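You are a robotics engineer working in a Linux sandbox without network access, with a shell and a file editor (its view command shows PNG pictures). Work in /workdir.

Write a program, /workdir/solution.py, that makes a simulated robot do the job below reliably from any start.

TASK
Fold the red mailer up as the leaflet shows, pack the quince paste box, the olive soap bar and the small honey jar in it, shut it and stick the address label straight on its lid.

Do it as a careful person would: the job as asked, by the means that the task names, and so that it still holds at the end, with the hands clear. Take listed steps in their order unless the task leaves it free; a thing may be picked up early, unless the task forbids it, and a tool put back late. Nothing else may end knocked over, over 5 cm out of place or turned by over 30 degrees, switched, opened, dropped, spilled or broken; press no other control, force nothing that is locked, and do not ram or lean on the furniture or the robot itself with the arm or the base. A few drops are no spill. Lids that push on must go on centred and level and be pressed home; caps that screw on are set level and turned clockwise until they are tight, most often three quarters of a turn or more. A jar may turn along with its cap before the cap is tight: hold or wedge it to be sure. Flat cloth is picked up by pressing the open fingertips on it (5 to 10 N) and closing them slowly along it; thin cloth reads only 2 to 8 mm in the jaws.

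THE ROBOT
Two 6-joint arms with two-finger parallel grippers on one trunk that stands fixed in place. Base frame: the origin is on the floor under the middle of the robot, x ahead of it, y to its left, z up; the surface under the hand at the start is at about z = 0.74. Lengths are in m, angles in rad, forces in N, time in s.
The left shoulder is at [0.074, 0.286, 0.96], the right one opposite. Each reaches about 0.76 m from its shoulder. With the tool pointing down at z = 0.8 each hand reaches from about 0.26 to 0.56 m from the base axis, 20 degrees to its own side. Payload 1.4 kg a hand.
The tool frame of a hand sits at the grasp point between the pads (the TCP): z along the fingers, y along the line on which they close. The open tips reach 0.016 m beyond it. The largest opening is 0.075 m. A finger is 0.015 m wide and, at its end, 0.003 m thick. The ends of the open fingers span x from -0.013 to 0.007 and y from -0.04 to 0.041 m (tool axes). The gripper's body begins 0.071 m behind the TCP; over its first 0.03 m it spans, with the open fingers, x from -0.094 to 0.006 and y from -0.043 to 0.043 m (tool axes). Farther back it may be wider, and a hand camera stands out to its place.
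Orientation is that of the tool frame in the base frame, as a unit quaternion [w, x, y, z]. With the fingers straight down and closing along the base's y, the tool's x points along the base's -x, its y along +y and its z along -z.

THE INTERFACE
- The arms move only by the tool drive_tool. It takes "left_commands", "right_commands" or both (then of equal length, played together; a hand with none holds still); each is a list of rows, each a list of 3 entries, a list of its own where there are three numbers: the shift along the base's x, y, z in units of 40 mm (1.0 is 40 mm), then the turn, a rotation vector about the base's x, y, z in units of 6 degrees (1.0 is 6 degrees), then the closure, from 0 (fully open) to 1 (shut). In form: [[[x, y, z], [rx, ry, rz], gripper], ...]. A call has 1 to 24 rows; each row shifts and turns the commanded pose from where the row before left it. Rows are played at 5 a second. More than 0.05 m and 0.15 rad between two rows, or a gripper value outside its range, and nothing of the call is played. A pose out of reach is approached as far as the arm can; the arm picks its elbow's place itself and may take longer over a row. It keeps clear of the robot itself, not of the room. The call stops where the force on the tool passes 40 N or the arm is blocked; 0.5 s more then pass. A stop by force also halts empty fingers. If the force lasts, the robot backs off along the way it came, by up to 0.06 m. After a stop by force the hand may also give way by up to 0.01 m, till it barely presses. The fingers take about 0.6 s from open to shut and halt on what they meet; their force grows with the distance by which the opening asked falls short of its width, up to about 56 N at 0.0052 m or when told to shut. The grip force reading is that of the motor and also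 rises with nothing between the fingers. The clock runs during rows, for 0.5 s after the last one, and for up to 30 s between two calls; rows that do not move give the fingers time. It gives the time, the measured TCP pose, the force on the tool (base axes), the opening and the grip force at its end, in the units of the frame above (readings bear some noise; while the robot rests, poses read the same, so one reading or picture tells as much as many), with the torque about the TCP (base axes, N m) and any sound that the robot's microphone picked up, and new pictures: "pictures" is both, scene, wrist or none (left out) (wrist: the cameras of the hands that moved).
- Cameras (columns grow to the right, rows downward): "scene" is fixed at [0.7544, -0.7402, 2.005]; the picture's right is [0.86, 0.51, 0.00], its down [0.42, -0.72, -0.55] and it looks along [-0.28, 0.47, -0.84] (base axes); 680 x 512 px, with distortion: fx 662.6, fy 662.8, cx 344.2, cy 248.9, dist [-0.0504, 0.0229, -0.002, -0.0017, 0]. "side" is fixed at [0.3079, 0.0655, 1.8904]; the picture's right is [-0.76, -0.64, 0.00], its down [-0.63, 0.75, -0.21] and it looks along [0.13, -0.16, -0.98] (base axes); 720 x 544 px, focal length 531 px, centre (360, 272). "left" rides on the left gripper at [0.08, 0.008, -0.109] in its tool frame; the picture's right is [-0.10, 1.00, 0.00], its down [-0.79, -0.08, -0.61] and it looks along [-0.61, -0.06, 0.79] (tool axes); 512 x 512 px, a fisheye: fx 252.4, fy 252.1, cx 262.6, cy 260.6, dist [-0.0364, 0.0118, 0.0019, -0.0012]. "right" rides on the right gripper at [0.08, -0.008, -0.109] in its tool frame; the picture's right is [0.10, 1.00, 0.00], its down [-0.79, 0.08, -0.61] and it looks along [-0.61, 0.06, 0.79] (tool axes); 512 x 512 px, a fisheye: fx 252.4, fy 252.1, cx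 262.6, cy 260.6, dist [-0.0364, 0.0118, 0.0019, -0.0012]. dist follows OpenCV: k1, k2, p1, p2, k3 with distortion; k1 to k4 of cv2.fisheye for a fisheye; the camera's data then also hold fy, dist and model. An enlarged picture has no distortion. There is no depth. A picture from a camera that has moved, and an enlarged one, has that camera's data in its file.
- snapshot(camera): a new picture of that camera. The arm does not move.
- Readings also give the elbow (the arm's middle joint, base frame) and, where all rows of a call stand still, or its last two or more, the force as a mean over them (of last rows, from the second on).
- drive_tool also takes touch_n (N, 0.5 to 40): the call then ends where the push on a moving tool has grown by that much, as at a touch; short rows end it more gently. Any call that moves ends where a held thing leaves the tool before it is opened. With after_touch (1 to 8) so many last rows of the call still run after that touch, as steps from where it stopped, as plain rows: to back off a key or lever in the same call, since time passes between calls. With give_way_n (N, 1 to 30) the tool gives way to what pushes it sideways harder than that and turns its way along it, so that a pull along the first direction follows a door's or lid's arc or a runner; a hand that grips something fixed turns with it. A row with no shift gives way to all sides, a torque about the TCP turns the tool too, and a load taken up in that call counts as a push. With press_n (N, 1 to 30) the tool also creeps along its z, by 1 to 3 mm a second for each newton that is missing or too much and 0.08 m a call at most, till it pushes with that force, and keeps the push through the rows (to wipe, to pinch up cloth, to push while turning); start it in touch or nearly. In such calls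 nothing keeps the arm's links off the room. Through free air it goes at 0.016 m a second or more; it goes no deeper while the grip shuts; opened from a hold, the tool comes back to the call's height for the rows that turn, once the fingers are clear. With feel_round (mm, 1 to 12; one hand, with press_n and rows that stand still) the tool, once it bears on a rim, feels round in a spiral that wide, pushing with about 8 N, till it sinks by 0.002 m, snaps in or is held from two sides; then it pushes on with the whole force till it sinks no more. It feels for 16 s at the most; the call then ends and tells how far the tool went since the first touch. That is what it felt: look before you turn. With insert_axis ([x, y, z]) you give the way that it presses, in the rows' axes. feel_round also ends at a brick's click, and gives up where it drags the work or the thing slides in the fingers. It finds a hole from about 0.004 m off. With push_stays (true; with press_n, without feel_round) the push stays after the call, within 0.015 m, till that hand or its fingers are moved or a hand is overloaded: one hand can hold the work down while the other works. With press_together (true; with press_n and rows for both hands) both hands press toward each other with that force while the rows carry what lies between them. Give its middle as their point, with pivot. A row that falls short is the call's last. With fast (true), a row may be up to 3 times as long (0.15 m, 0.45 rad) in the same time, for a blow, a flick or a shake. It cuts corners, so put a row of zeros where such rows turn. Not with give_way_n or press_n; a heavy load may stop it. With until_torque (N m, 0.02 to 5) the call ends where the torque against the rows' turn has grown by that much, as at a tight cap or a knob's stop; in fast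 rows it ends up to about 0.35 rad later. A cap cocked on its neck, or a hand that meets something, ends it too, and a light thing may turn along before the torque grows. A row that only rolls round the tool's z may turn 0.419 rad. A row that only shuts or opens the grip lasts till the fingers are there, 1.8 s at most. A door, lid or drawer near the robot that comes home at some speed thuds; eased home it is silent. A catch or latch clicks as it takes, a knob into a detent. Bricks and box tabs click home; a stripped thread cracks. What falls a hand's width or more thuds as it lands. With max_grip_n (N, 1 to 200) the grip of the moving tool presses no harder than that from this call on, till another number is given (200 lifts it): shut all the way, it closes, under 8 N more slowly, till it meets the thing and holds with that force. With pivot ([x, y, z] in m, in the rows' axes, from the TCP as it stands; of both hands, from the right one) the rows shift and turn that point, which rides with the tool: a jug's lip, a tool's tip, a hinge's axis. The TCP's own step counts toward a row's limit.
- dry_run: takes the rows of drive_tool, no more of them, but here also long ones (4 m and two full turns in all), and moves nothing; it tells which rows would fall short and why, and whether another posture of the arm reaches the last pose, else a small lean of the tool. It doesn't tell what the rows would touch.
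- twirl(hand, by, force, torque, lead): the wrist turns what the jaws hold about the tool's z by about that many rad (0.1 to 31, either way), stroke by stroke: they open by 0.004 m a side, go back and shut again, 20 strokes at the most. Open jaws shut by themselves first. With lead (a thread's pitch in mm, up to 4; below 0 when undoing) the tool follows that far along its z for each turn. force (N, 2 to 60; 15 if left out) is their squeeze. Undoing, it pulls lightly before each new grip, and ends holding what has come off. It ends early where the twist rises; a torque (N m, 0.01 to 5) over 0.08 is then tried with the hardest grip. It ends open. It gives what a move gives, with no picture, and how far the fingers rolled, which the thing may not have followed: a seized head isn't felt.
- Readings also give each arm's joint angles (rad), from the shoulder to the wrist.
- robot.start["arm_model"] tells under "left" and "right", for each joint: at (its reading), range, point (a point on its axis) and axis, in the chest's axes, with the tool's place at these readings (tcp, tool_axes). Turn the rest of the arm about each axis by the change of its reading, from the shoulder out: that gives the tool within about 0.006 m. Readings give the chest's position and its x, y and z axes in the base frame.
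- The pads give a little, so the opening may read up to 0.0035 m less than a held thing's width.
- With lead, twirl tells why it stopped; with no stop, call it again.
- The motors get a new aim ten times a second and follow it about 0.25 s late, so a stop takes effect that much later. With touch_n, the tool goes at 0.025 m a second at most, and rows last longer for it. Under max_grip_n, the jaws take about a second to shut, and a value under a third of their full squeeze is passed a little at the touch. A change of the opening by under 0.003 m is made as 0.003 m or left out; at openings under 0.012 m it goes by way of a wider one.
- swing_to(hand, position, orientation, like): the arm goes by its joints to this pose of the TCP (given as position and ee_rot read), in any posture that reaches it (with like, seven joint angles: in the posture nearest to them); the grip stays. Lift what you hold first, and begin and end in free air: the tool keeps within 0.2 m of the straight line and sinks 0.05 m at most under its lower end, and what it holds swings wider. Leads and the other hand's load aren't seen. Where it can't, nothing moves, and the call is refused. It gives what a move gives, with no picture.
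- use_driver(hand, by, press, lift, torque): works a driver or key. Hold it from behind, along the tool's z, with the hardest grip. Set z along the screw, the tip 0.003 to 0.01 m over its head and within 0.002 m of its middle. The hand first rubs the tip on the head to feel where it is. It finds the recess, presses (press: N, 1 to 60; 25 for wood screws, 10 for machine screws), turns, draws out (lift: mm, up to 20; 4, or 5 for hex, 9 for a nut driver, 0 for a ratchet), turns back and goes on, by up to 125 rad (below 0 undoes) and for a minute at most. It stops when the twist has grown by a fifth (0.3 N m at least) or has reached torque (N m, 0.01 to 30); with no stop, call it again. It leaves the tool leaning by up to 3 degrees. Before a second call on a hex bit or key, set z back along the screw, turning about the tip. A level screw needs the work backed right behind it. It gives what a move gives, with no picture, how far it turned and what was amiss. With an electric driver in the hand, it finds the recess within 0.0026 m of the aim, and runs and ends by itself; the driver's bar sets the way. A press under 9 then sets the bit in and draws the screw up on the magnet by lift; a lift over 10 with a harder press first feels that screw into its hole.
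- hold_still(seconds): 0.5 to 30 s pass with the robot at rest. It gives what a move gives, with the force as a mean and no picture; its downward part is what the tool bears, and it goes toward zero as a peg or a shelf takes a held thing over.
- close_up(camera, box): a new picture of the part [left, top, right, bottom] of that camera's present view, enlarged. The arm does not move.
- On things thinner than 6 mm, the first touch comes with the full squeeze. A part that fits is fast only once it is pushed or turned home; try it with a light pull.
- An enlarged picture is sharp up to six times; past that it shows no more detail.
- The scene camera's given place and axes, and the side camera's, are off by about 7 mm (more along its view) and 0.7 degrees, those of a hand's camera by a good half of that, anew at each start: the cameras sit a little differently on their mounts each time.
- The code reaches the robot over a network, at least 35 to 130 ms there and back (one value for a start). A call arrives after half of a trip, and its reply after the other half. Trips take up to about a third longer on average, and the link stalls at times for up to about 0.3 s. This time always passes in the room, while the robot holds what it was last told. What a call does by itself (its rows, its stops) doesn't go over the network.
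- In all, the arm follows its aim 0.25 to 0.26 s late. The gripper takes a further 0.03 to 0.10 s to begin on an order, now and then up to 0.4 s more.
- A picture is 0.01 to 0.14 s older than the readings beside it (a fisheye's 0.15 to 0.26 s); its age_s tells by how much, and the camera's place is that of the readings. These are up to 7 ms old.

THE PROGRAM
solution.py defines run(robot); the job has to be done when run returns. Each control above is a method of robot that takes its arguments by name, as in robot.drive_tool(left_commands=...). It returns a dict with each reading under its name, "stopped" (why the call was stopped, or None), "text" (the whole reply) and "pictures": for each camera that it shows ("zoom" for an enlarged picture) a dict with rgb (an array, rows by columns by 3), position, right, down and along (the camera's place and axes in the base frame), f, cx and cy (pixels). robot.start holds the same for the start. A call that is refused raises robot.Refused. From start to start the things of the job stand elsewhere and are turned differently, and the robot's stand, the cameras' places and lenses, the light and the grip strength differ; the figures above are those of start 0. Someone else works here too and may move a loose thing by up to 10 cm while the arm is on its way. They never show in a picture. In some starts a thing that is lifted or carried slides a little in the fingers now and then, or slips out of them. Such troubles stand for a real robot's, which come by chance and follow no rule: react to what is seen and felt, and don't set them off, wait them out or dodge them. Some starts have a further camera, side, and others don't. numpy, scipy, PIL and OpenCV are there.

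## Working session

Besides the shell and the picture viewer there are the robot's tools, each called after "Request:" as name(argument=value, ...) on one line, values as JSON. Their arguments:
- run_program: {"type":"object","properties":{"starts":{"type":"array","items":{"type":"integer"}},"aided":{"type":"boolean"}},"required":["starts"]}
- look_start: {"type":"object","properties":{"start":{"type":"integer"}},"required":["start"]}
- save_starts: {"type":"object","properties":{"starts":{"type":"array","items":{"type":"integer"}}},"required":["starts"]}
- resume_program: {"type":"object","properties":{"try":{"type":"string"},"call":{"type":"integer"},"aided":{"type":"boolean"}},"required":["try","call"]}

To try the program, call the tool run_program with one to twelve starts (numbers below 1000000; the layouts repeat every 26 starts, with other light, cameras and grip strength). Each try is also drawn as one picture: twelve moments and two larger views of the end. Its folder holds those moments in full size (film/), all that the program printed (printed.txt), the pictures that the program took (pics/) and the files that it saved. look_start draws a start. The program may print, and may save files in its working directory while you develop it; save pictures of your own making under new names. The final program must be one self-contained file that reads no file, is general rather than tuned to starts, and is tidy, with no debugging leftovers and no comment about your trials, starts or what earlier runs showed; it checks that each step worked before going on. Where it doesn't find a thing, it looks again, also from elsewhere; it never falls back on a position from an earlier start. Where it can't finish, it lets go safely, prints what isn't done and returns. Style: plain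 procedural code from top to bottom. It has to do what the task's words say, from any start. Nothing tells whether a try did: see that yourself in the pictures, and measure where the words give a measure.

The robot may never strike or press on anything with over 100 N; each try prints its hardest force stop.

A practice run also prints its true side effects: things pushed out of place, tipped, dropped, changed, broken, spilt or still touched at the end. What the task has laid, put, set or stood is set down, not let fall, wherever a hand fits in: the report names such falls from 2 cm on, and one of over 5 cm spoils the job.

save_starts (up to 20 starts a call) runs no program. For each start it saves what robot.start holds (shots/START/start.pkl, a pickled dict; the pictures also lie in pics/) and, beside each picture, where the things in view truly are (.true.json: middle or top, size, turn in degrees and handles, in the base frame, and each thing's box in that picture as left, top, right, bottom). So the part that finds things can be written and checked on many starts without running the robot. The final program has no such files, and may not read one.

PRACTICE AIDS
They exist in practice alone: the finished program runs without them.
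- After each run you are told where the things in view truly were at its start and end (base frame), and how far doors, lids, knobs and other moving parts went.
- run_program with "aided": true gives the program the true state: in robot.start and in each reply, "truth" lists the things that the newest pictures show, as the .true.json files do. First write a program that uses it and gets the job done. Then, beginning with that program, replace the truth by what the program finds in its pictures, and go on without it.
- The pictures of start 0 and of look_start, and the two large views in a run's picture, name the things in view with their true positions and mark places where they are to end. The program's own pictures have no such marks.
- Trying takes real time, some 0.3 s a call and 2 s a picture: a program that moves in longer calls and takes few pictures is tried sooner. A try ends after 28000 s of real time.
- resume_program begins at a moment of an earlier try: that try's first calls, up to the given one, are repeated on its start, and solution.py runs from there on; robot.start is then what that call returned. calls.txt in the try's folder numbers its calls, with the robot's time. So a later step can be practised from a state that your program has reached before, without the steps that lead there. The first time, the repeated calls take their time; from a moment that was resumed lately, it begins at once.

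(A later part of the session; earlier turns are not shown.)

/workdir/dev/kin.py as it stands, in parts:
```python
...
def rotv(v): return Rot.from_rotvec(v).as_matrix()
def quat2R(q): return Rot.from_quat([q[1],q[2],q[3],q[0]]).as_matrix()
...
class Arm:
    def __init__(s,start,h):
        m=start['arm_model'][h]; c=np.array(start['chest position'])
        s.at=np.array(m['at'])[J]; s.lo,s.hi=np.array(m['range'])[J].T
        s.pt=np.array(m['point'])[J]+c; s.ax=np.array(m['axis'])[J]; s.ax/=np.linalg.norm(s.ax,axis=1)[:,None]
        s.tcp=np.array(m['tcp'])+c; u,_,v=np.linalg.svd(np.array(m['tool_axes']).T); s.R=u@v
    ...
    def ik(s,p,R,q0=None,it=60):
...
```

View /workdir/pics/m.png

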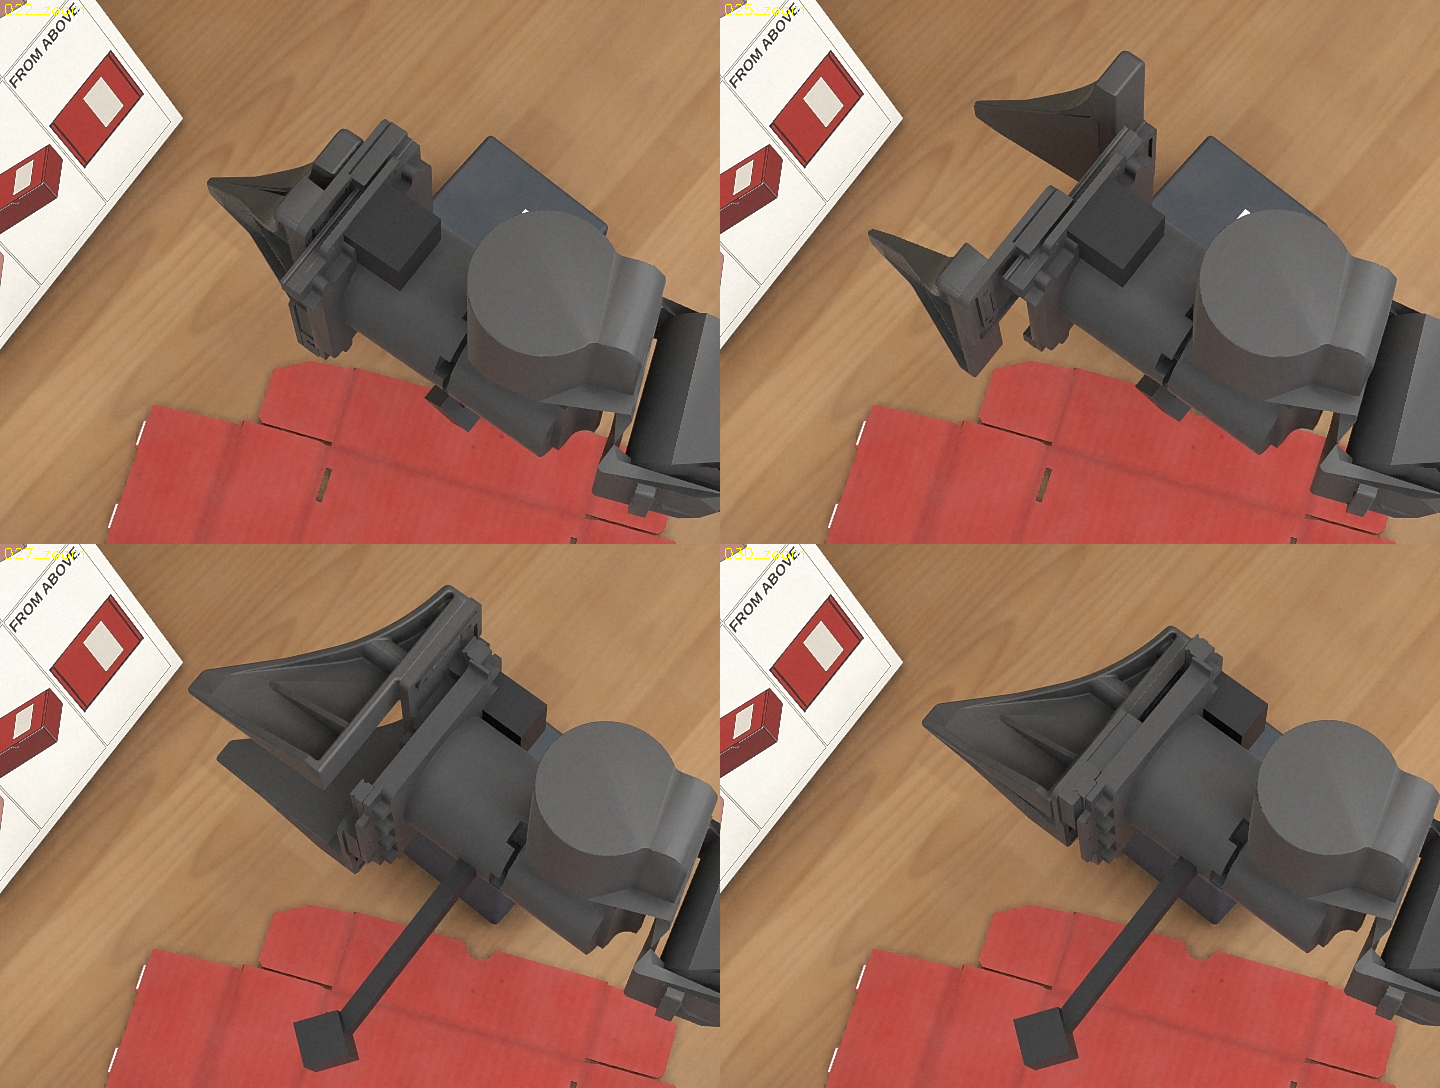

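```bash
cd /workdir; cat > dev/t2.py <<'EOF'
import json,cv2,numpy as np,sys; sys.path.insert(0,'dev')
from kin import *
D=np.diag([-1.,1,-1]); H=rotv([0,-np.pi/2,0])@D
def rect(n,p,R,ax,off=0):
    j=json.load(open(f'runs/003_start0/pics/{n}_zoom.json')); im=cv2.imread(f'runs/003_start0/pics/{n}_zoom.png')
    a=np.arange(-120,120,0.4)/1000; z=np.arange(-200,40,0.4)/1000
    A,Z=np.meshgrid(a,z); P=p+A[...,None]*R[:,ax]+Z[...,None]*R[:,2]+off*R[:,1-ax]-j['position']
    zz=P@j['along']; u=P@j['right']/zz*j['f']+j['cx']; v=P@j['down']/zz*j['f']+j['cy']
    o=cv2.remap(im,u.astype('f4'),v.astype('f4'),cv2.INTER_CUBIC); o=(255*(o/255.)**0.6).astype('u1')
    for k in range(0,600,50):
        cv2.line(o,(k,0),(k,600),(0,255,0),1); cv2.line(o,(0,k),(600,k),(0,255,0),1)
        cv2.putText(o,str(int(k*.4-120)),(k,10),0,0.4,(0,0,255)); cv2.putText(o,str(int(k*.4-200)),(0,k),0,0.4,(0,0,255))
    return o
p=np.array([0.58,-0.15,1.2])
a=rect('030',p+[0.0049,0.0039,-0.0097],rotv([np.pi/2,0,0])@H,0)
b=rect('025',p+[0.0025,0.0074,-0.0042],H,1)
cv2.imwrite('pics/m.png',np.hstack([a,b]))
EOF
python3 dev/t2.py
```

```text
(no output)
```

View /workdir/pics/m.png

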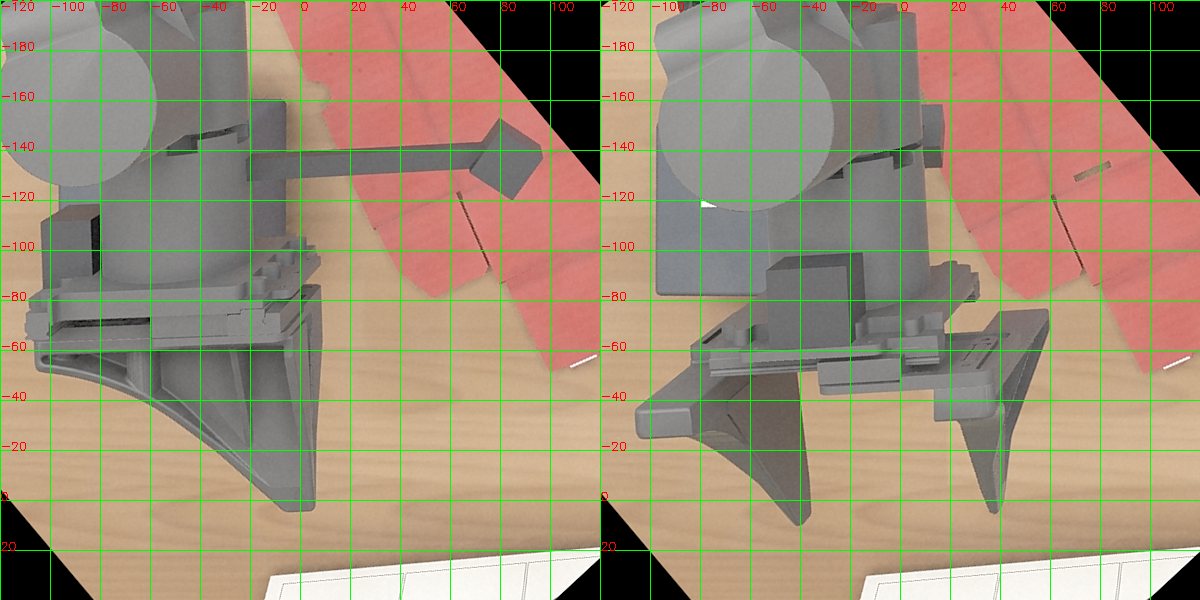

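View /workdir/pics/m2.png

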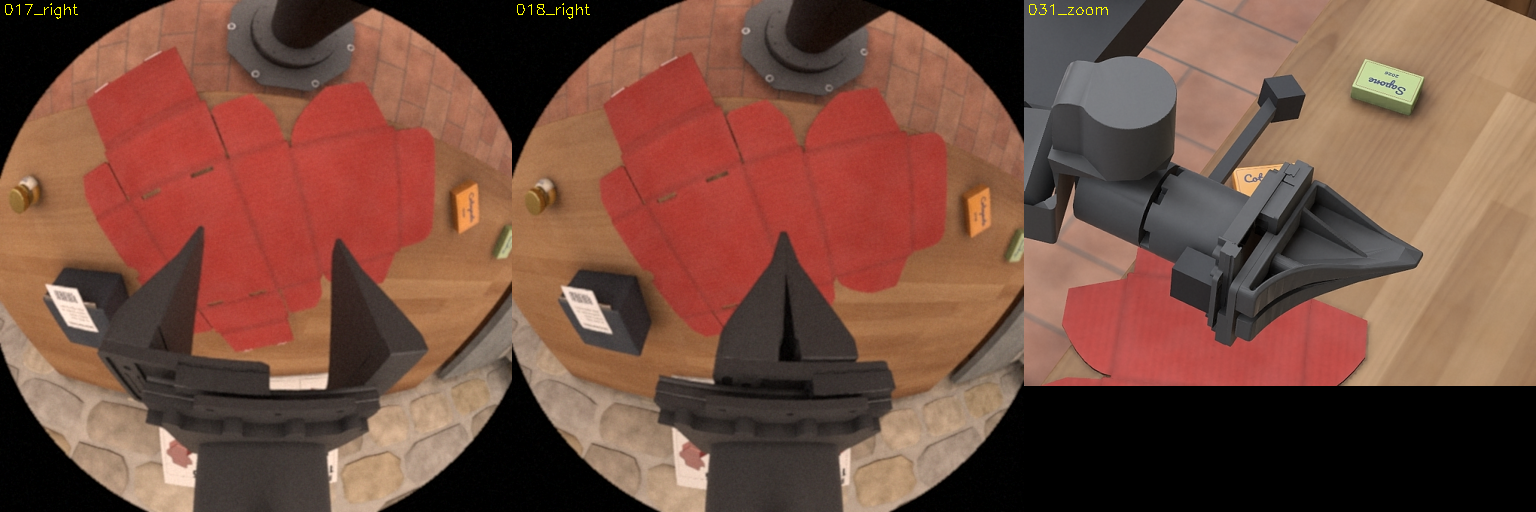

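```bash
cd /workdir; cat > dev/rb.py <<'EOF'
import numpy as np, pickle, time
from kin import *
np.set_printoptions(precision=4,suppress=True,linewidth=200)
D=np.diag([-1.,1,-1]); HS=('left','right')
def ori(yaw=0,pitch=0,roll=0,az=None):
    """tool down, turned by yaw; pitch>0 leans the tips toward the hand's forward direction"""
    return rotv([0,0,np.radians(yaw)])@rotv([0,-np.radians(pitch),0])@rotv([np.radians(roll),0,0])@D
class Rb:
    def __init__(s,robot,start=None):
        s.r=robot; S=s.last=robot.start; s.log=[]
        S0=S if 'arm_model' in S else pickle.load(open('/workdir/shots/0/start.pkl','rb'))
        s.arm={h:Arm(S0,h) for h in HS}
        s.cmd={h:[np.array(S[h+'_position']),quat2R(S[h+'_ee_rot']),0.] for h in HS}
    def q(s,h): return np.array(s.last[h+'_joint angles'])[J]
    def p(s,h): return np.array(s.last[h+'_position'])
    def R(s,h): return quat2R(s.last[h+'_ee_rot'])
    def F(s,h): return np.array(s.last[h+'_ft_force'])
    def rec(s,r,tag=None):
        if 'time_s' in r: s.last=r
        s.log.append(dict(tag=tag,cmd={h:[c.copy() if hasattr(c,'copy') else c for c in s.cmd[h]] for h in HS},r={k:v for k,v in r.items() if k!='text'})); return r
    def save(s): pickle.dump(s.log,open('log.pkl','wb'))
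    def go(s,h,p=None,R=None,g=None,n=None,hold=0,tag=None,**k):
        p0,R0,g0=s.cmd[h]; p=p0 if p is None else np.array(p,float); R=R0 if R is None else R; g=g0 if g is None else g
        d=p-p0; w=Rot.from_matrix(R@R0.T).as_rotvec()
        n=n or int(max(1,np.ceil(max(np.linalg.norm(d)/0.03,np.linalg.norm(w)/0.12))))
        rows=[[list(d/n/0.04),list(np.degrees(w)/n/6),g]]*n+[[[0,0,0],[0,0,0],g]]*hold
        while len(rows)>24: s.r.drive_tool(**{h+'_commands':rows[:20]}); rows=rows[20:]
        r=s.r.drive_tool(**{h+'_commands':rows},**k)
        s.cmd[h]=[p,R,g]; return s.rec(r,tag)
    def qerr(s,h):
        q,e=s.arm[h].ik(s.cmd[h][0],s.cmd[h][1],s.q(h)); return s.q(h)-q
    def zoom(s,cam,p,half,tag=None):
        c=s.r.start['pictures'][cam]; v=np.array(p)-c['position']; z=v@c['along']; u=v@c['right']/z*c['f']+c['cx']; w=v@c['down']/z*c['f']+c['cy']; hw=half/z*c['f']
        H,W=c['rgb'].shape[:2]
        return s.rec(s.r.close_up(camera=cam,box=[max(0,int(u-hw*1.33)),max(0,int(w-hw)),min(W,int(u+hw*1.33)),min(H,int(w+hw))]),tag)
EOF
cat > solution.py <<'EOF'
import sys
sys.path.insert(0,'/workdir/dev')
from rb import *
def run(robot):
    b=Rb(robot); rng=np.random.default_rng(1)
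    T={t['name']:t for t in robot.start['truth']}
    m=T['red mailer']; a=np.radians(m['yaw']); M=rotv([0,0,a]); c=np.array(m['centre'])
    park={'left':[0.2,0.5,1.0],'right':[0.2,-0.5,1.0]}
    for h in HS: b.go(h,park[h],ori(40 if h=='left' else -40),1)
    b.zoom('side',c+M@[0,0.09,0],0.26,'all')
    b.zoom('scene',c+M@[0,0.09,0],0.26,'all')
    for h,sg in (('right',-1),('left',1)):
        k=0
        while k<16:
            p=np.array([rng.uniform(.28,.48),sg*rng.uniform(-0.05,.2),rng.uniform(.80,.92)])
            R=rotv([0,0,-sg*np.radians(35)])@rotv([0,-np.radians(rng.uniform(-10,40)),0])@rotv([np.radians(rng.uniform(-25,25)),0,0])@ori(rng.uniform(-70,70))
            q,e=b.arm[h].ik(p,R,b.q(h))
            if e>1e-3 or np.min(np.r_[q-b.arm[h].lo,b.arm[h].hi-q])<0.15: continue
            k+=1
            q0=b.q(h)
            r=b.go(h,p,R,hold=2,tag='cal',pictures='wrist')
            print(h,np.sign(q-q0).astype(int),(b.qerr(h)*1000).round(0),((b.p(h)-p)*1000).round(1),b.F(h),r['stopped'])
        b.go(h,park[h],ori(40*sg))
    b.save()
EOF
```

```text
(no output)
```

Request:
run_program(starts=[6], aided=true)

```text
start 6: the program ran to its end; ended at 99 s after 38 calls; force stops 0; side effects: none; picture: runs/004_start6/film.png
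truly, at the start (base frame, m): red mailer middle [0.38, -0.051, 0.741], turned -84.0 degrees; quince paste box middle [0.555, 0.309, 0.749], turned 170.0 degrees; red mailer inside top [0.384, -0.051, 0.743], turned -84.0 degrees; olive soap bar middle [0.338, 0.341, 0.749], turned 68.0 degrees; small honey jar middle [0.404, -0.472, 0.759], turned -104.0 degrees; address label middle [0.532, -0.446, 0.815], turned -114.0 degrees; red mailer left front ear middle [0.276, 0.062, 0.741], turned to -0.0 degrees (shut 90.0, open 0.0); red mailer right inner wall middle [0.4, -0.249, 0.741], turned to 0.0 degrees (shut 90.0, open 0.0); red mailer right wall top middle [0.397, -0.215, 0.741], turned to 0.0 degrees (shut 90.0, open 0.0); red mailer right outer wall middle [0.393, -0.18, 0.741], turned to 0.0 degrees (shut 90.0, open 0.0); red mailer right front ear middle [0.301, -0.182, 0.741], turned to -0.0 degrees (shut 90.0, open 0.0); red mailer left outer wall middle [0.367, 0.078, 0.741], turned to 0.0 degrees (shut 90.0, open 0.0); red mailer left wall top middle [0.363, 0.113, 0.741], turned to 0.0 degrees (shut 90.0, open 0.0); red mailer left inner wall middle [0.36, 0.147, 0.741], turned to 0.0 degrees (shut 90.0, open 0.0); red mailer front wall middle [0.288, -0.06, 0.741], turned to 0.0 degrees (shut 90.0, open 0.0); red mailer right back ear middle [0.484, -0.163, 0.741], turned to 0.0 degrees (shut 90.0, open 0.0)
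truly, at the end (base frame, m): red mailer middle [0.38, -0.051, 0.741], turned -84.0 degrees; quince paste box middle [0.555, 0.309, 0.749], turned 170.0 degrees; red mailer inside top [0.384, -0.051, 0.743], turned -84.0 degrees; olive soap bar middle [0.338, 0.341, 0.749], turned 68.0 degrees; small honey jar middle [0.404, -0.472, 0.759], turned -104.0 degrees; address label middle [0.532, -0.446, 0.815], turned -114.0 degrees; red mailer right inner wall middle [0.4, -0.249, 0.741], turned to 0.0 degrees (shut 90.0, open 0.0); red mailer right front ear middle [0.301, -0.182, 0.741], turned to -0.0 degrees (shut 90.0, open 0.0); label feeder middle [0.569, -0.462, 0.777], turned -114.0 degrees; red mailer right wall top middle [0.397, -0.215, 0.741], turned to 0.0 degrees (shut 90.0, open 0.0); red mailer left inner wall middle [0.36, 0.147, 0.741], turned to 0.0 degrees (shut 90.0, open 0.0)
truly, parts that move: red mailer left front ear turns from 90 (shut) to 0 (open) degrees: -0 at the start, -0 to -0 on the way, -0 at the end; red mailer right inner wall turns from 90 (shut) to 0 (open) degrees: 0 at the start, 0 to 0 on the way, 0 at the end; red mailer right wall top turns from 90 (shut) to 0 (open) degrees: 0 at the start, 0 to 0 on the way, 0 at the end; red mailer right outer wall turns from 90 (shut) to 0 (open) degrees: 0 at the start, 0 to 0 on the way, 0 at the end; red mailer right front ear turns from 90 (shut) to 0 (open) degrees: -0 at the start, -0 to -0 on the way, -0 at the end; red mailer left outer wall turns from 90 (shut) to 0 (open) degrees: 0 at the start, 0 to 0 on the way, 0 at the end; red mailer left wall top turns from 90 (shut) to 0 (open) degrees: 0 at the start, 0 to 0 on the way, 0 at the end; red mailer left inner wall turns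 from 90 (shut) to 0 (open) degrees: 0 at the start, 0 to 0 on the way, 0 at the end
.6] None
right [-1  1 -1 -1  1  1] [  7. -23.  22.  10. -17. -12.] [-8.9 -1.3  2.6] [-6.6 -4.9 -1.5] None
right [ 1 -1  1 -1  1 -1] [-11.  17. -11.  13. -23.   8.] [-1.3 -0.4 -4. ] [4.3 1.9 0.6] None
right [-1  1 -1 -1 -1  1] [  5. -15.  21.  23.  17. -18.] [-5.8 -8.4 -3.7] [-5.9 -5.   0.1] None
right [-1  1 -1  1 -1  1] [  6. -19.  27. -24.  13. -16.] [-2.2 -1.7  0. ] [-6.4 -4.6 -0.7] None
right [ 1 -1  1 -1  1 -1] [-11.  21. -11.  11. -23.  13.] [-0.4  0.3 -4.8] [4.  3.3 1.7] None
right [-1  1 -1  1 -1  1] [  2. -22.  25. -21.  19. -11.] [-0.5 -2.8  0.8] [-11.2  -1.5  -1.7] None
right [ 1 -1  1 -1  1 -1] [ -9.  21. -12.  17. -14.  10.] [-1.7 -0.9 -3.1] [ 5.9  2.3 -0.4] None
right [-1  1 -1  1  1  1] [  2. -22.  19. -16. -16. -15.] [-1.6  2.4  4.6] [-11.7  -3.7  -3.5] None
right [ 1  1 -1 -1 -1 -1] [ -3. -16.  13.  21.  12.   6.] [-3.2 -6.6  4.3] [-9.7 -7.6 -1.5] None
right [-1 -1  1 -1  1 -1] [  2.  27. -17.   2. -16.   4.] [ 1.1  4.2 -5.7] [7.1 3.6 0.5] None
left [ 1  1 -1 -1 -1  1] [ -5. -23.  26.   1.  14.  18.] [-1.2  6.   2.4] [-5.4  5.4  0. ] None
left [-1 -1  1 -1  1  1] [  3.  23.  25.  11.  -7. -15.] [-12.5   1.7 -17.7] [-0.3 -1.5 -3.9] None
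left [ 1  1 -1  1 -1 -1] [ -9. -25.  21. -16.   3.  14.] [1.3 3.3 5. ] [-7.2  4.9  0.2] None
left [ 1 -1  1 -1  1  1] [ -3.  19. -10.  17. -16. -15.] [-2.3  0.  -5.5] [ 5.9 -2.  -1.3] None
left [-1  1 -1  1 -1  1] [  5. -22.  13.   2.  23. -16.] [-1.1  2.3  3.6] [-8.8  2.   0.9] None
left [ 1 -1  1 -1  1  1] [ -6.  20. -13.  23.  -8. -18.] [-1.6  2.3 -5. ] [ 4.9 -2.9 -1.9] None
left [-1  1 -1  1 -1 -1] [  3. -23.  16. -18.  -4.  15.] [ 0.5 -2.1  4.3] [-8.7  1.7 -0.3] None
left [ 1 -1  1 -1  1 -1] [ -6.  19. -14.  14. -10.  15.] [-0.6 -0.3 -2.2] [ 6.8 -3.1  0.9] None
left [ 1  1 -1 -1  1  1] [ -4. -23.  21.  11. -20. -17.] [-5.1  4.6  2.6] [-3.5  6.1  1.1] None
left [-1 -1  1 -1 -1 -1] [ -0. -21.  25.   8.  17.  19.] [-6.4  5.9 -0.6] [-5.9  0.9  1.4] None
left [ 1  1 -1  1  1  1] [ -7. -28.  20. -19. -13. -20.] [2.3 1.4 8.7] [-9.8  9.6 -2.8] None
left [-1 -1  1 -1 -1 -1] [  5.  23. -10.  17.  21.  19.] [-2.8  2.6 -5.3] [ 5.8 -3.7 -2.2] None
left [ 1  1 -1  1  1  1] [ -3. -29.  26. -21. -12. -17.] [-1.1  0.6  3.9] [-5.5  8.  -1. ] None
left [-1  1 -1  1 -1 -1] [  1. -26.  19. -17.  11.  16.] [0.5 0.9 6.8] [-8.4  5.5 -0.4] None
left [-1 -1  1 -1 -1  1] [  5.  11. -16.  22.  17. -14.] [0.4 1.9 0.4] [ 4.6 -2.4  1. ] None
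left [ 1  1 -1  1 -1  1] [ -5. -17.  12.  -6.  20. -16.] [2.7 4.7 1.2] [-5.   5.4 -0.1] None
```

```bash
cd /workdir; cat > dev/t3.py <<'EOF'
import pickle,cv2,numpy as np,sys; sys.path.insert(0,'dev')
from kin import *
L=pickle.load(open('runs/004_start6/log.pkl','rb'))
j=[l for l in L if l['tag']=='all'][0]['r']['pictures']['zoom']; im=j['rgb']
print({k:v for k,v in j.items() if k!='rgb'})
a=np.radians(-84); c=np.array([0.38,-0.051])
xs=np.arange(-260,260,0.4)/1000; ys=np.arange(330,-150,-0.4)/1000
X,Y=np.meshgrid(xs,ys); P=np.stack([c[0]+np.cos(a)*X-np.sin(a)*Y,c[1]+np.sin(a)*X+np.cos(a)*Y,0*X+0.743],-1)-j['position']
z=P@j['along']; u=P@j['right']/z*j['f']+j['cx']; v=P@j['down']/z*j['f']+j['cy']
o=cv2.remap(im,u.astype('f4'),v.astype('f4'),cv2.INTER_CUBIC)
cv2.imwrite('pics/rect.png',o[:,:,::-1])
f=o.astype(float)+1; red=(f[...,0]-f[...,1])/(f[...,0]+f[...,1])
print(np.percentile(red,[5,25,50,60,75,95]))
m=(red>0.33).astype('u1'); m=cv2.morphologyEx(m,cv2.MORPH_OPEN,np.ones((3,3)))
cs,_=cv2.findContours(m,cv2.RETR_EXTERNAL,cv2.CHAIN_APPROX_NONE); cc=max(cs,key=len)
ap=cv2.approxPolyDP(cc,2.0,True)[:,0]
print([(round(xs[p[0]]*1000,1).item(),round(ys[p[1]]*1000,1).item()) for p in ap])
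EOF
python3 dev/t3.py
```

```text
{'position': array([ 0.123 , -0.2498,  2.1722]), 'right': array([ 0.4681, -0.8837,  0.    ]), 'down': array([-0.8609, -0.456 , -0.2255]), 'along': array([ 0.1993,  0.1055, -0.9742]), 'f': 1547.5, 'cx': 383.6, 'cy': 345.9, 'age_s': 0.136}
[0.14285714 0.16455696 0.3943662  0.41428571 0.42753623 0.44680851]
[(-78.0, 296.4), (-83.2, 293.2), (-89.6, 285.2), (-91.6, 271.6), (-90.8, 242.8), (-96.8, 240.8), (-97.2, 234.8), (-149.6, 215.6), (-150.0, 176.8), (-148.8, 173.2), (-140.8, 159.6), (-124.8, 139.2), (-112.0, 129.2), (-105.2, 126.0), (-98.0, 126.0), (-96.8, 124.0), (-98.0, 122.4), (-103.2, 122.4), (-104.8, 119.6), (-106.8, 118.8), (-136.8, 117.2), (-160.4, 104.4), (-161.6, 88.0), (-161.2, 68.0), (-160.0, 64.0), (-155.2, 63.2), (-157.2, 62.4), (-157.2, 61.2), (-133.6, 60.4), (-127.6, 61.6), (-123.6, 60.4), (-114.4, 60.4), (-111.6, 61.6), (-113.6, 62.8), (-112.4, 63.6), (-106.8, 63.6), (-104.8, 62.8), (-105.6, 60.4), (-108.4, 58.4), (-113.2, 59.6), (-170.8, 60.0), (-171.2, 56.8), (-173.2, 55.6), (-238.0, 52.8), (-238.0, 42.8), (-239.6, 40.4), (-237.6, 4.8), (-239.6, -46.0), (-238.4, -46.4), (-237.6, -49.6), (-238.0, -56.8), (-237.2, -58.4), (-232.8, -57.6), (-232.4, -58.8), (-220.8, -58.0), (-220.4, -59.2), (-216.4, -58.4), (-216.0, -59.6), (-209.2, -58.8), (-206.8, -60.0), (-190.8, -59.6), (-188.4, -60.8), (-184.0, -60.0), (-183.6, -61.2), (-181.2, -60.4), (-176.8, -61.6), (-174.8, -60.8), (-171.6, -62.4), (-170.8, -65.6), (-156.4, -64.8), (-154.8, -67.6), (-158.4, -68.4), (-161.2, -72.4), (-161.2, -106.4), (-158.8, -110.4), (-136.0, -122.8), (-130.0, -122.4), (-128.8, -123.6), (-125.6, -122.4), (-121.2, -124.4), (-105.6, -124.8), (-104.4, -127.2), (-93.2, -126.4), (-88.0, -127.6), (-74.4, -126.0), (-70.0, -127.2), (-21.6, -127.2), (-17.6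, -120.4), (-14.0, -116.8), (-7.2, -116.0), (-1.6, -118.8), (3.2, -127.2), (82.0, -127.2), (87.2, -126.4), (87.6, -124.0), (92.4, -124.0), (93.6, -125.2), (94.8, -123.6), (99.6, -124.8), (101.2, -123.6), (119.6, -122.4), (124.4, -118.8), (128.0, -118.0), (128.4, -116.4), (142.0, -110.4), (142.8, -71.6), (137.2, -68.0), (138.8, -65.2), (152.8, -65.6), (154.4, -61.2), (170.4, -61.2), (174.0, -60.0), (184.0, -60.8), (186.0, -59.6), (201.2, -59.6), (208.4, -58.4), (210.0, -59.2), (219.2, -57.6), (219.2, -48.4), (221.2, -46.4), (220.0, -44.4), (220.8, -23.2), (219.2, -20.0), (219.2, 15.6), (220.8, 18.4), (220.8, 40.4), (219.2, 44.4), (219.2, 52.0), (155.2, 55.2), (153.2, 56.4), (152.8, 59.2), (138.0, 59.2), (140.0, 62.0), (138.8, 63.2), (141.6, 64.4), (142.8, 67.6), (142.4, 103.2), (118.4, 116.8), (87.6, 118.8), (85.2, 122.4), (80.8, 122.8), (78.8, 124.8), (81.2, 126.4), (82.4, 125.2), (83.6, 126.4), (86.0, 125.2), (84.8, 126.4), (85.6, 127.2), (88.0, 126.0), (87.2, 127.6), (92.8, 130.0), (94.8, 129.2), (95.6, 130.8), (100.4, 133.2), (101.2, 135.2), (103.6, 135.6), (119.2, 153.6), (118.4, 154.8), (120.4, 155.2), (131.6, 175.2), (131.2, 214.8), (128.8, 216.4), (79.2, 234.4), (78.8, 240.4), (77.6, 242.0), (75.2, 241.6), (72.8, 244.4), (72.8, 277.6), (70.8, 285.6), (66.4, 291.6), (60.8, 295.6), (47.6, 298.0), (-69.6, 298.0)]
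```

View /workdir/pics/rect.png

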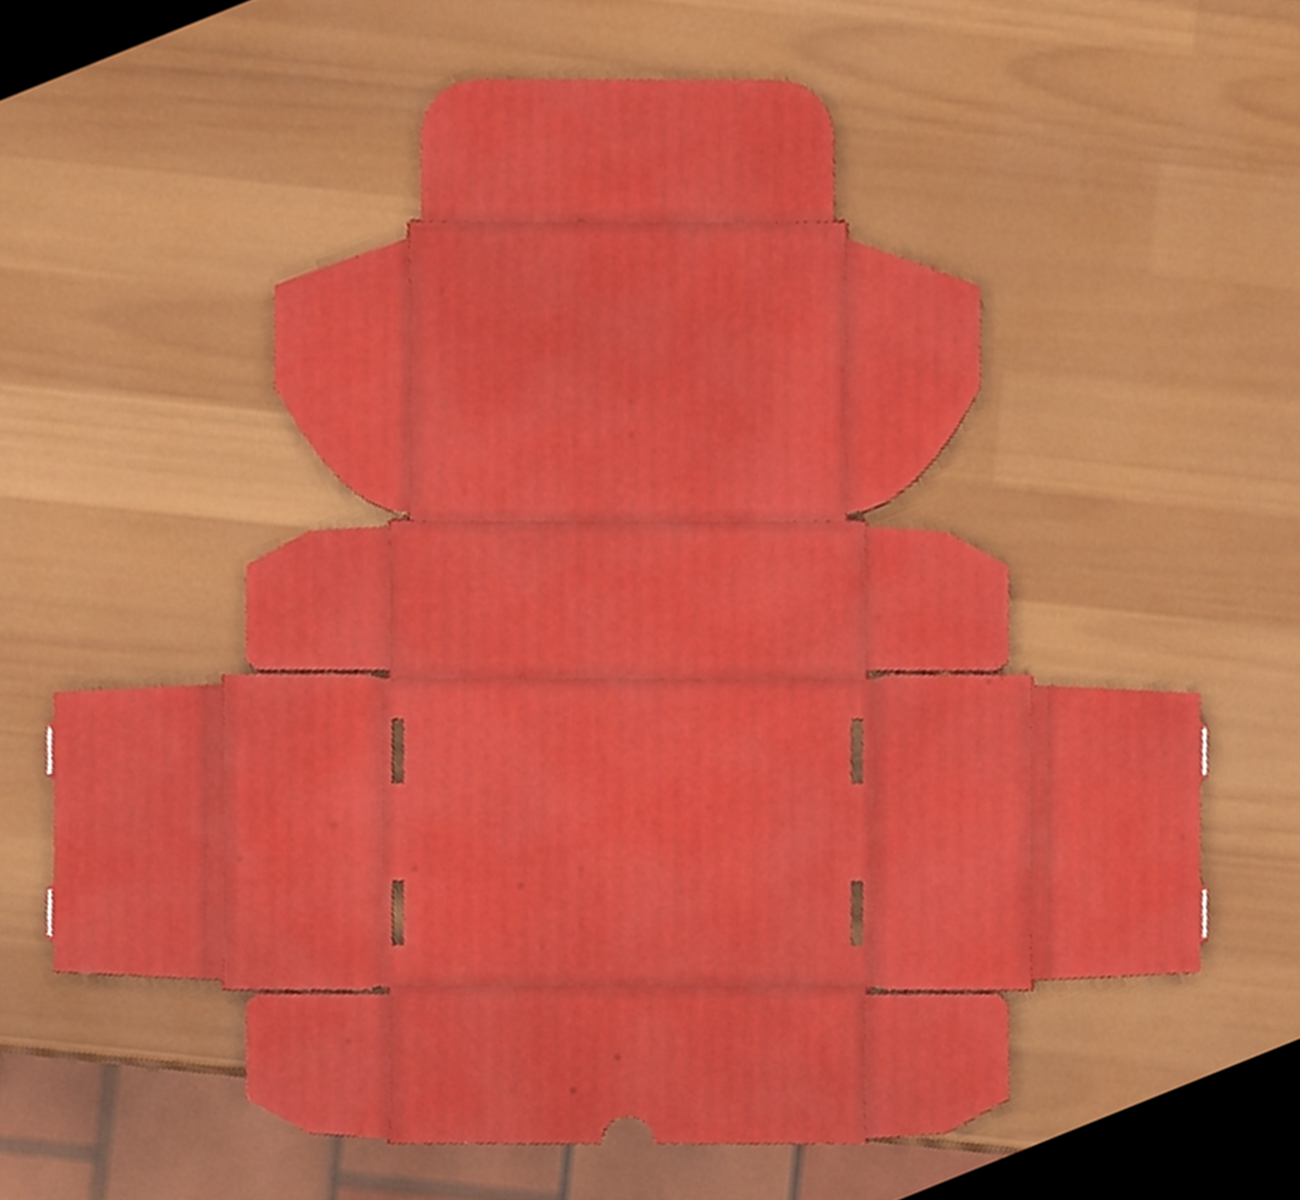

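```bash
cd /workdir; cat > dev/vis.py <<'EOF'
import numpy as np, cv2
from kin import *
from scipy.ndimage import map_coordinates
HALF=[(0,300),(62,300),(69.7,298.5),(76.1,294.1),(80.5,287.7),(82,280),(82,244.3),(87.5,244.3),(87.5,237),(140.3,218.2),(140.3,177.5),(130,160.3),(116,142.7),(103,132.2),(96,128.8),(87.5,127),(87.5,124.6),(95.3,124.6),(95.3,122),(127.6,119.7),(151.5,106.5),(151.5,70),(147.5,66),(147.5,62.4),(161.5,62.4),(161.5,58.4),(228.3,55),(228.3,-55),(161.5,-58.4),(161.5,-62.4),(147.5,-62.4),(147.5,-66),(151.5,-70),(151.5,-106.5),(127.6,-119.7),(95.3,-122),(95.3,-124.4),(12,-124.4),(0,-124.4)]
OUT=np.array(HALF+[(-x,y) for x,y in HALF[-2:0:-1]])/1000
def samples(step=0.006):
    P=[];N=[]
    for a,b in zip(OUT,np.roll(OUT,-1,0)):
        L=np.linalg.norm(b-a)
        if L<0.012 : continue
        t=(b-a)/L
        for s in np.linspace(0.004,L-0.004,max(1,int(L/step))):
            P.append(a+s*t); N.append([-t[1],t[0]])
    return np.array(P),np.array(N)
def camR(c):
    u,_,v=np.linalg.svd(np.array([c['right'],c['down'],c['along']]).T); return u@v
def proj(c,X):
    """X in camera axes"""
    x,y,z=X[...,0],X[...,1],X[...,2]; k=c.get('dist'); fy=c.get('fy',c['f'])
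    if c.get('model')=='fisheye':
        r=np.hypot(x,y)+1e-12; t=np.arctan2(r,z); t2=t*t
        s=t*(1+t2*(k[0]+t2*(k[1]+t2*(k[2]+t2*k[3]))))/r; a,b=x*s,y*s
    else:
        z=np.maximum(z,1e-3); a,b=x/z,y/z
        if k is not None:
            r2=np.minimum(a*a+b*b,1.5); s=1+r2*(k[0]+r2*(k[1]+r2*k[4]))
            a,b=a*s+2*k[2]*a*b+k[3]*(r2+2*a*a),b*s+k[2]*(r2+2*b*b)+2*k[3]*a*b
    return np.stack([c['f']*a+c['cx'],fy*b+c['cy']],-1)
def redness(rgb):
    f=cv2.GaussianBlur(rgb.astype('f4'),(0,0),0.6)
    return (f[...,0]-2*f[...,1]+f[...,2])/(f.sum(-1)+30),f.sum(-1)/3
def fit_flat(c,Rc,pc,Rm,pm,ranges=(25,15,8,4,3,3),dbg=None):
    """camera pose (Rc,pc) refined so that the blank at (Rm,pm) fits"""
    red,lum=redness(c['rgb']); P,N=samples(); P3=np.c_[P,np.full(len(P),0.0015)]@Rm.T+pm; N3=np.c_[N,np.zeros(len(P))]@Rm.T
    H,W=red.shape
    for rg in ranges:
        X=(P3-pc)@Rc; u=proj(c,X); T3=np.cross(N3,Rm[:,2]); t=proj(c,(P3+T3*1e-3-pc)@Rc)-u
        n=np.c_[t[:,1],-t[:,0]]; n/=np.linalg.norm(n,axis=1)[:,None]; n*=np.sign(((proj(c,(P3+N3*1e-3-pc)@Rc)-u)*n).sum(1))[:,None]
        s=np.arange(-rg-3,rg+3.01,0.5); S=u[:,None]+s[None,:,None]*n[:,None]
        pr=map_coordinates(red,[S[...,1],S[...,0]],order=1,mode='nearest'); pl=map_coordinates(lum,[S[...,1],S[...,0]],order=1,mode='nearest')
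        g=pr[:,4:-8]-pr[:,8:-4]; g=g*(pl[:,12:]>0.62*pl[:,:-12]); k=g.argmax(1); i=np.arange(len(P)); k=np.clip(k,1,g.shape[1]-2)
        a,b_,d=g[i,k-1],g[i,k],g[i,k+1]; off=s[k+6]+0.5*np.clip(0.5*(a-d)/np.minimum(a-2*b_+d,-1e-6),-1,1)
        ok=(b_>0.04)&(u[:,0]>rg)&(u[:,0]<W-rg)&(u[:,1]>rg)&(u[:,1]<H-rg)&(pr[i,k]>0.17)
        tgt=u+off[:,None]*n
        for it in range(4):
            X=(P3-pc)@Rc; u=proj(c,X); r=((tgt-u)*n).sum(1); Jm=np.zeros((len(P),6))
            for j in range(6):
                e=np.zeros(3); e[j%3]=1e-5
                X2=(P3-pc-e)@Rc if j<3 else (P3-pc)@(rotv(e)@Rc)
                Jm[:,j]=((proj(c,X2)-u)*n).sum(1)/1e-5
            sc=max(0.5,rg/6); w=ok/(1+(r/sc)**2)
            A=Jm.T@(Jm*w[:,None])/sc**2+np.diag([1/.02**2]*3+[1/.1**2]*3); dx=np.linalg.solve(A,Jm.T@(w*r)/sc**2)
            pc=pc+dx[:3]; Rc=rotv(dx[3:])@Rc
    if dbg is not None:
        im=cv2.resize(c['rgb'][:,:,::-1],None,fx=2,fy=2)
        for a,o,rr in zip(u,ok,r): cv2.circle(im,(int(a[0]*2+1),int(a[1]*2+1)),1,(0,255,0) if o and abs(rr)<1 else (255,0,0),-1)
        cv2.imwrite(dbg,im)
    return Rc,pc,int((ok&(abs(r)<1)).sum()),float(np.median(np.abs(r[ok]))),np.linalg.inv(A)
EOF
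cat > dev/t4.py <<'EOF'
import pickle,sys; sys.path.insert(0,'dev')
from vis import *
np.set_printoptions(precision=1,suppress=True,linewidth=200)
L=pickle.load(open('runs/004_start6/log.pkl','rb'))
Rm=rotv([0,0,np.radians(-84)]); pm=np.array([0.38,-0.051,0.7415])
out=[]
for i,l in enumerate(L):
    if l['tag']!='cal': continue
    h=list(l['r']['pictures'])[0]; c=l['r']['pictures'][h]; Rc0=camR(c); pc0=c['position']
    Rc,pc,n,med,C=fit_flat(c,Rc0,pc0,Rm,pm,dbg=f'pics/f{i}.png')
    p=np.array(l['r'][h+'_position']); R=quat2R(l['r'][h+'_ee_rot'])
    dR=Rc@Rc0.T; pt=pc+dR@(p-pc0)
    print(i,h,n,round(med,2),'tip err',(pt-p)*1000,'rot',np.degrees(Rot.from_matrix(dR).as_rotvec()),'tool',R.T@(pt-p)*1000,np.degrees(R.T@Rot.from_matrix(dR).as_rotvec()),'cam in tool',R.T@(pc0-p)*1000)
    out.append(dict(h=h,q=np.array(l['r'][h+'_joint angles'])[J],p=p,R=R,Rc0=Rc0,pc0=pc0,Rc=Rc,pc=pc,n=n,C=C,cmd=l['cmd'][h]))
pickle.dump(out,open('dev/cal6.pkl','wb'))
EOF
python3 dev/t4.py | sed 's/  */ /g'
```

```text
4 right 181 0.18 tip err [2.7 0.2 8.8] rot [ 2.3 -2.3 -1.6] tool [-7.5 -0.7 -5.3] [-0.1 -3. 2.1] cam in tool [ 80.6 -7.9 -109.8]
5 right 192 0.2 tip err [5.8 5.4 2.4] rot [ 3.1 -3.5 -1.7] tool [-7.7 2.7 -0.8] [-1. -3.8 3.1] cam in tool [ 80.4 -8.3 -109.9]
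6 right 137 0.13 tip err [-1.6 11.6 -2.1] rot [ 3.1 -2.3 -2.6] tool [-11.6 -0.5 2.4] [ 2.9 -2.4 2.7] cam in tool [ 80. -7.4 -109.7]
7 right 168 0.21 tip err [-2.7 10.2 -3.1] rot [ 2.7 -2.9 -1.9] tool [-10.9 1.2 0.4] [ 2.8 -1.7 2.9] cam in tool [ 80.2 -7.8 -109.8]
8 right 124 0.14 tip err [-2.5 8.9 4.4] rot [ 2.6 -1.5 -1.7] tool [-10.1 0.5 -1.8] [ 2.3 -1.7 1.9] cam in tool [ 79.8 -7.7 -109.7]
9 right 118 0.21 tip err [ 1. 12.1 -5. ] rot [ 2.2 -3.1 -1.9] tool [-12. -0.7 5.2] [ 2.9 -2.7 1.5] cam in tool [ 80.2 -7.4 -109.5]
10 right 174 0.14 tip err [-1.1 11.6 1.2] rot [ 2.7 -2. -1.4] tool [-10.7 4.6 0.6] [ 1.4 -3. 1.5] cam in tool [ 80.2 -7.4 -109.9]
11 right 206 0.18 tip err [-0.8 9.1 4.6] rot [ 3.4 -1.9 -1.7] tool [-9.4 1.3 -3.9] [ 1.4 -2.6 3.1] cam in tool [ 80.3 -7.9 -109.7]
12 right 162 0.19 tip err [-0.7 4.7 4.1] rot [ 2.1 -1.7 -1.4] tool [-3.7 4.9 -1. ] [-0. -3. 0.7] cam in tool [ 80.2 -7.8 -109.8]
13 right 165 0.16 tip err [-0.9 2.2 2.2] rot [ 2.2 -1.8 -1.3] tool [ 0. 3. -1.] [-1.6 -2.6 0.7] cam in tool [ 80.6 -7.8 -109.5]
14 right 223 0.21 tip err [-0. 4.8 6.5] rot [ 3.6 -1.8 -1.6] tool [-5.9 3.1 -4.5] [-0.8 -2.7 3.3] cam in tool [ 80.3 -7.6 -110.1]
15 right 194 0.21 tip err [ 5.2 -1.6 -5.1] rot [ 0.2 -3.8 -1.9] tool [-5.8 -2.1 4.2] [-0.6 -4. 1.1] cam in tool [ 80.5 -8. -109.7]
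16 right 195 0.23 tip err [3.2 2.8 3.8] rot [ 2. -1.8 -2. ] tool [-5.2 1.7 -1.6] [-0.3 -2.9 1.7] cam in tool [ 80.7 -7.7 -109.8]
17 right 170 0.15 tip err [ 4.1 1.5 -1.4] rot [ 1.5 -3.6 -1.6] tool [-3.8 1.7 1.9] [-1.8 -3.6 1.3] cam in tool [ 80.8 -7.7 -109.7]
18 right 155 0.18 tip err [ 2.8 3. -2. ] rot [ 1.7 -2.3 -2.6] tool [-3.5 0.9 2.8] [ 0. -3.2 2.1] cam in tool [ 80.4 -8. -109.8]
19 right 217 0.23 tip err [ 4.1 3.4 -0.3] rot [ 1.6 -3.1 -2. ] tool [-4.8 2.1 1. ] [-0.4 -3.5 2. ] cam in tool [ 80.6 -7.7 -109.5]
21 left 180 0.19 tip err [-0.4 10.4 -8.5] rot [2.7 3.2 2.6] tool [ 5. 10.6 6.5] [-1.4 3.5 -3.2] cam in tool [ 80.7 7.7 -109.9]
22 left 138 0.13 tip err [-2.4 -2.3 -8.3] rot [-0.6 4.4 1.6] tool [5.3 1.5 7. ] [-1.8 3.5 -2.5] cam in tool [ 80.2 7.7 -109.7]
23 left 179 0.25 tip err [-5.3 12.2 -9.2] rot [1.1 3.7 2.6] tool [14.9 -5. 4. ] [ 2.5 1.4 -3.7] cam in tool [ 80.2 7.2 -109.6]
24 left 171 0.26 tip err [ -5.1 9.3 -15.5] rot [0.3 4. 1.3] tool [13.5 -8.9 9.6] [ 3.4 1.3 -2. ] cam in tool [ 80.2 7.5 -109.7]
25 left 157 0.22 tip err [-3.5 0.8 -5.3] rot [0.7 4.5 1.2] tool [5.1 2.6 3. ] [-0.8 3.4 -3.2] cam in tool [ 80.6 8.1 -109.5]
26 left 195 0.2 tip err [ 2.5 5.6 -11.9] rot [1.1 4.5 1. ] tool [-3.5 9.3 9. ] [-3.4 2.5 -2.1] cam in tool [ 80.4 8.1 -110. ]
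27 left 175 0.25 tip err [ 2.6 -1.4 -4.7] rot [-0.2 3.3 2.5] tool [-1.8 -1.7 5. ] [-1.3 2.6 -3. ] cam in tool [ 80.7 7.9 -109.6]
28 left 151 0.21 tip err [-6.8 6.3 -8. ] rot [0.4 3.3 2.8] tool [ 9.8 -2.2 6.9] [ 2.1 2.8 -2.7] cam in tool [ 80.5 7.4 -109.7]
29 left 174 0.28 tip err [ 0.7 17.4 -12.4] rot [1.8 2.7 2. ] tool [15.3 2.2 14.7] [ 1.5 3.5 -0.6] cam in tool [ 80.3 7.6 -109.8]
30 left 206 0.26 tip err [ -6.4 5.7 -11.3] rot [0.8 4.3 1.7] tool [13.2 -3.5 3.7] [ 1.7 2.2 -3.8] cam in tool [ 80.1 7.7 -109.9]
31 left 147 0.19 tip err [ 1.4 5.9 -13.3] rot [1. 3. 1.8] tool [ 5.9 4.5 12.5] [-0.9 3.4 -1.1] cam in tool [ 80.7 7.9 -109.8]
32 left 159 0.24 tip err [-7.2 5.6 -7.1] rot [1. 3.9 2.5] tool [10.2 0.5 5.3] [ 1.1 3.4 -3.1] cam in tool [ 80.5 7.5 -109.6]
33 left 203 0.21 tip err [ 1.7 11.4 -12.4] rot [2.4 2.4 2.4] tool [ 5.3 9. 13.4] [-1.9 3.4 -1.4] cam in tool [ 80.7 7.5 -109.7]
34 left 176 0.2 tip err [-4.3 9.8 -9.2] rot [0.6 2.6 2.6] tool [10.2 -2.8 9.4] [ 2.3 2.2 -2. ] cam in tool [ 80.1 7.9 -109.7]
35 left 185 0.26 tip err [ -4.5 0.9 -10.6] rot [0.1 4. 1.3] tool [8.9 0.1 7.4] [ 0.5 3.6 -2.1] cam in tool [ 80.5 7.5 -109.5]
36 left 188 0.2 tip err [ 3.6 7.1 -10.3] rot [2.1 3.8 1.5] tool [-6.9 8.6 6.8] [-3.4 1.7 -2.7] cam in tool [ 80.4 7.9 -109.8]
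```

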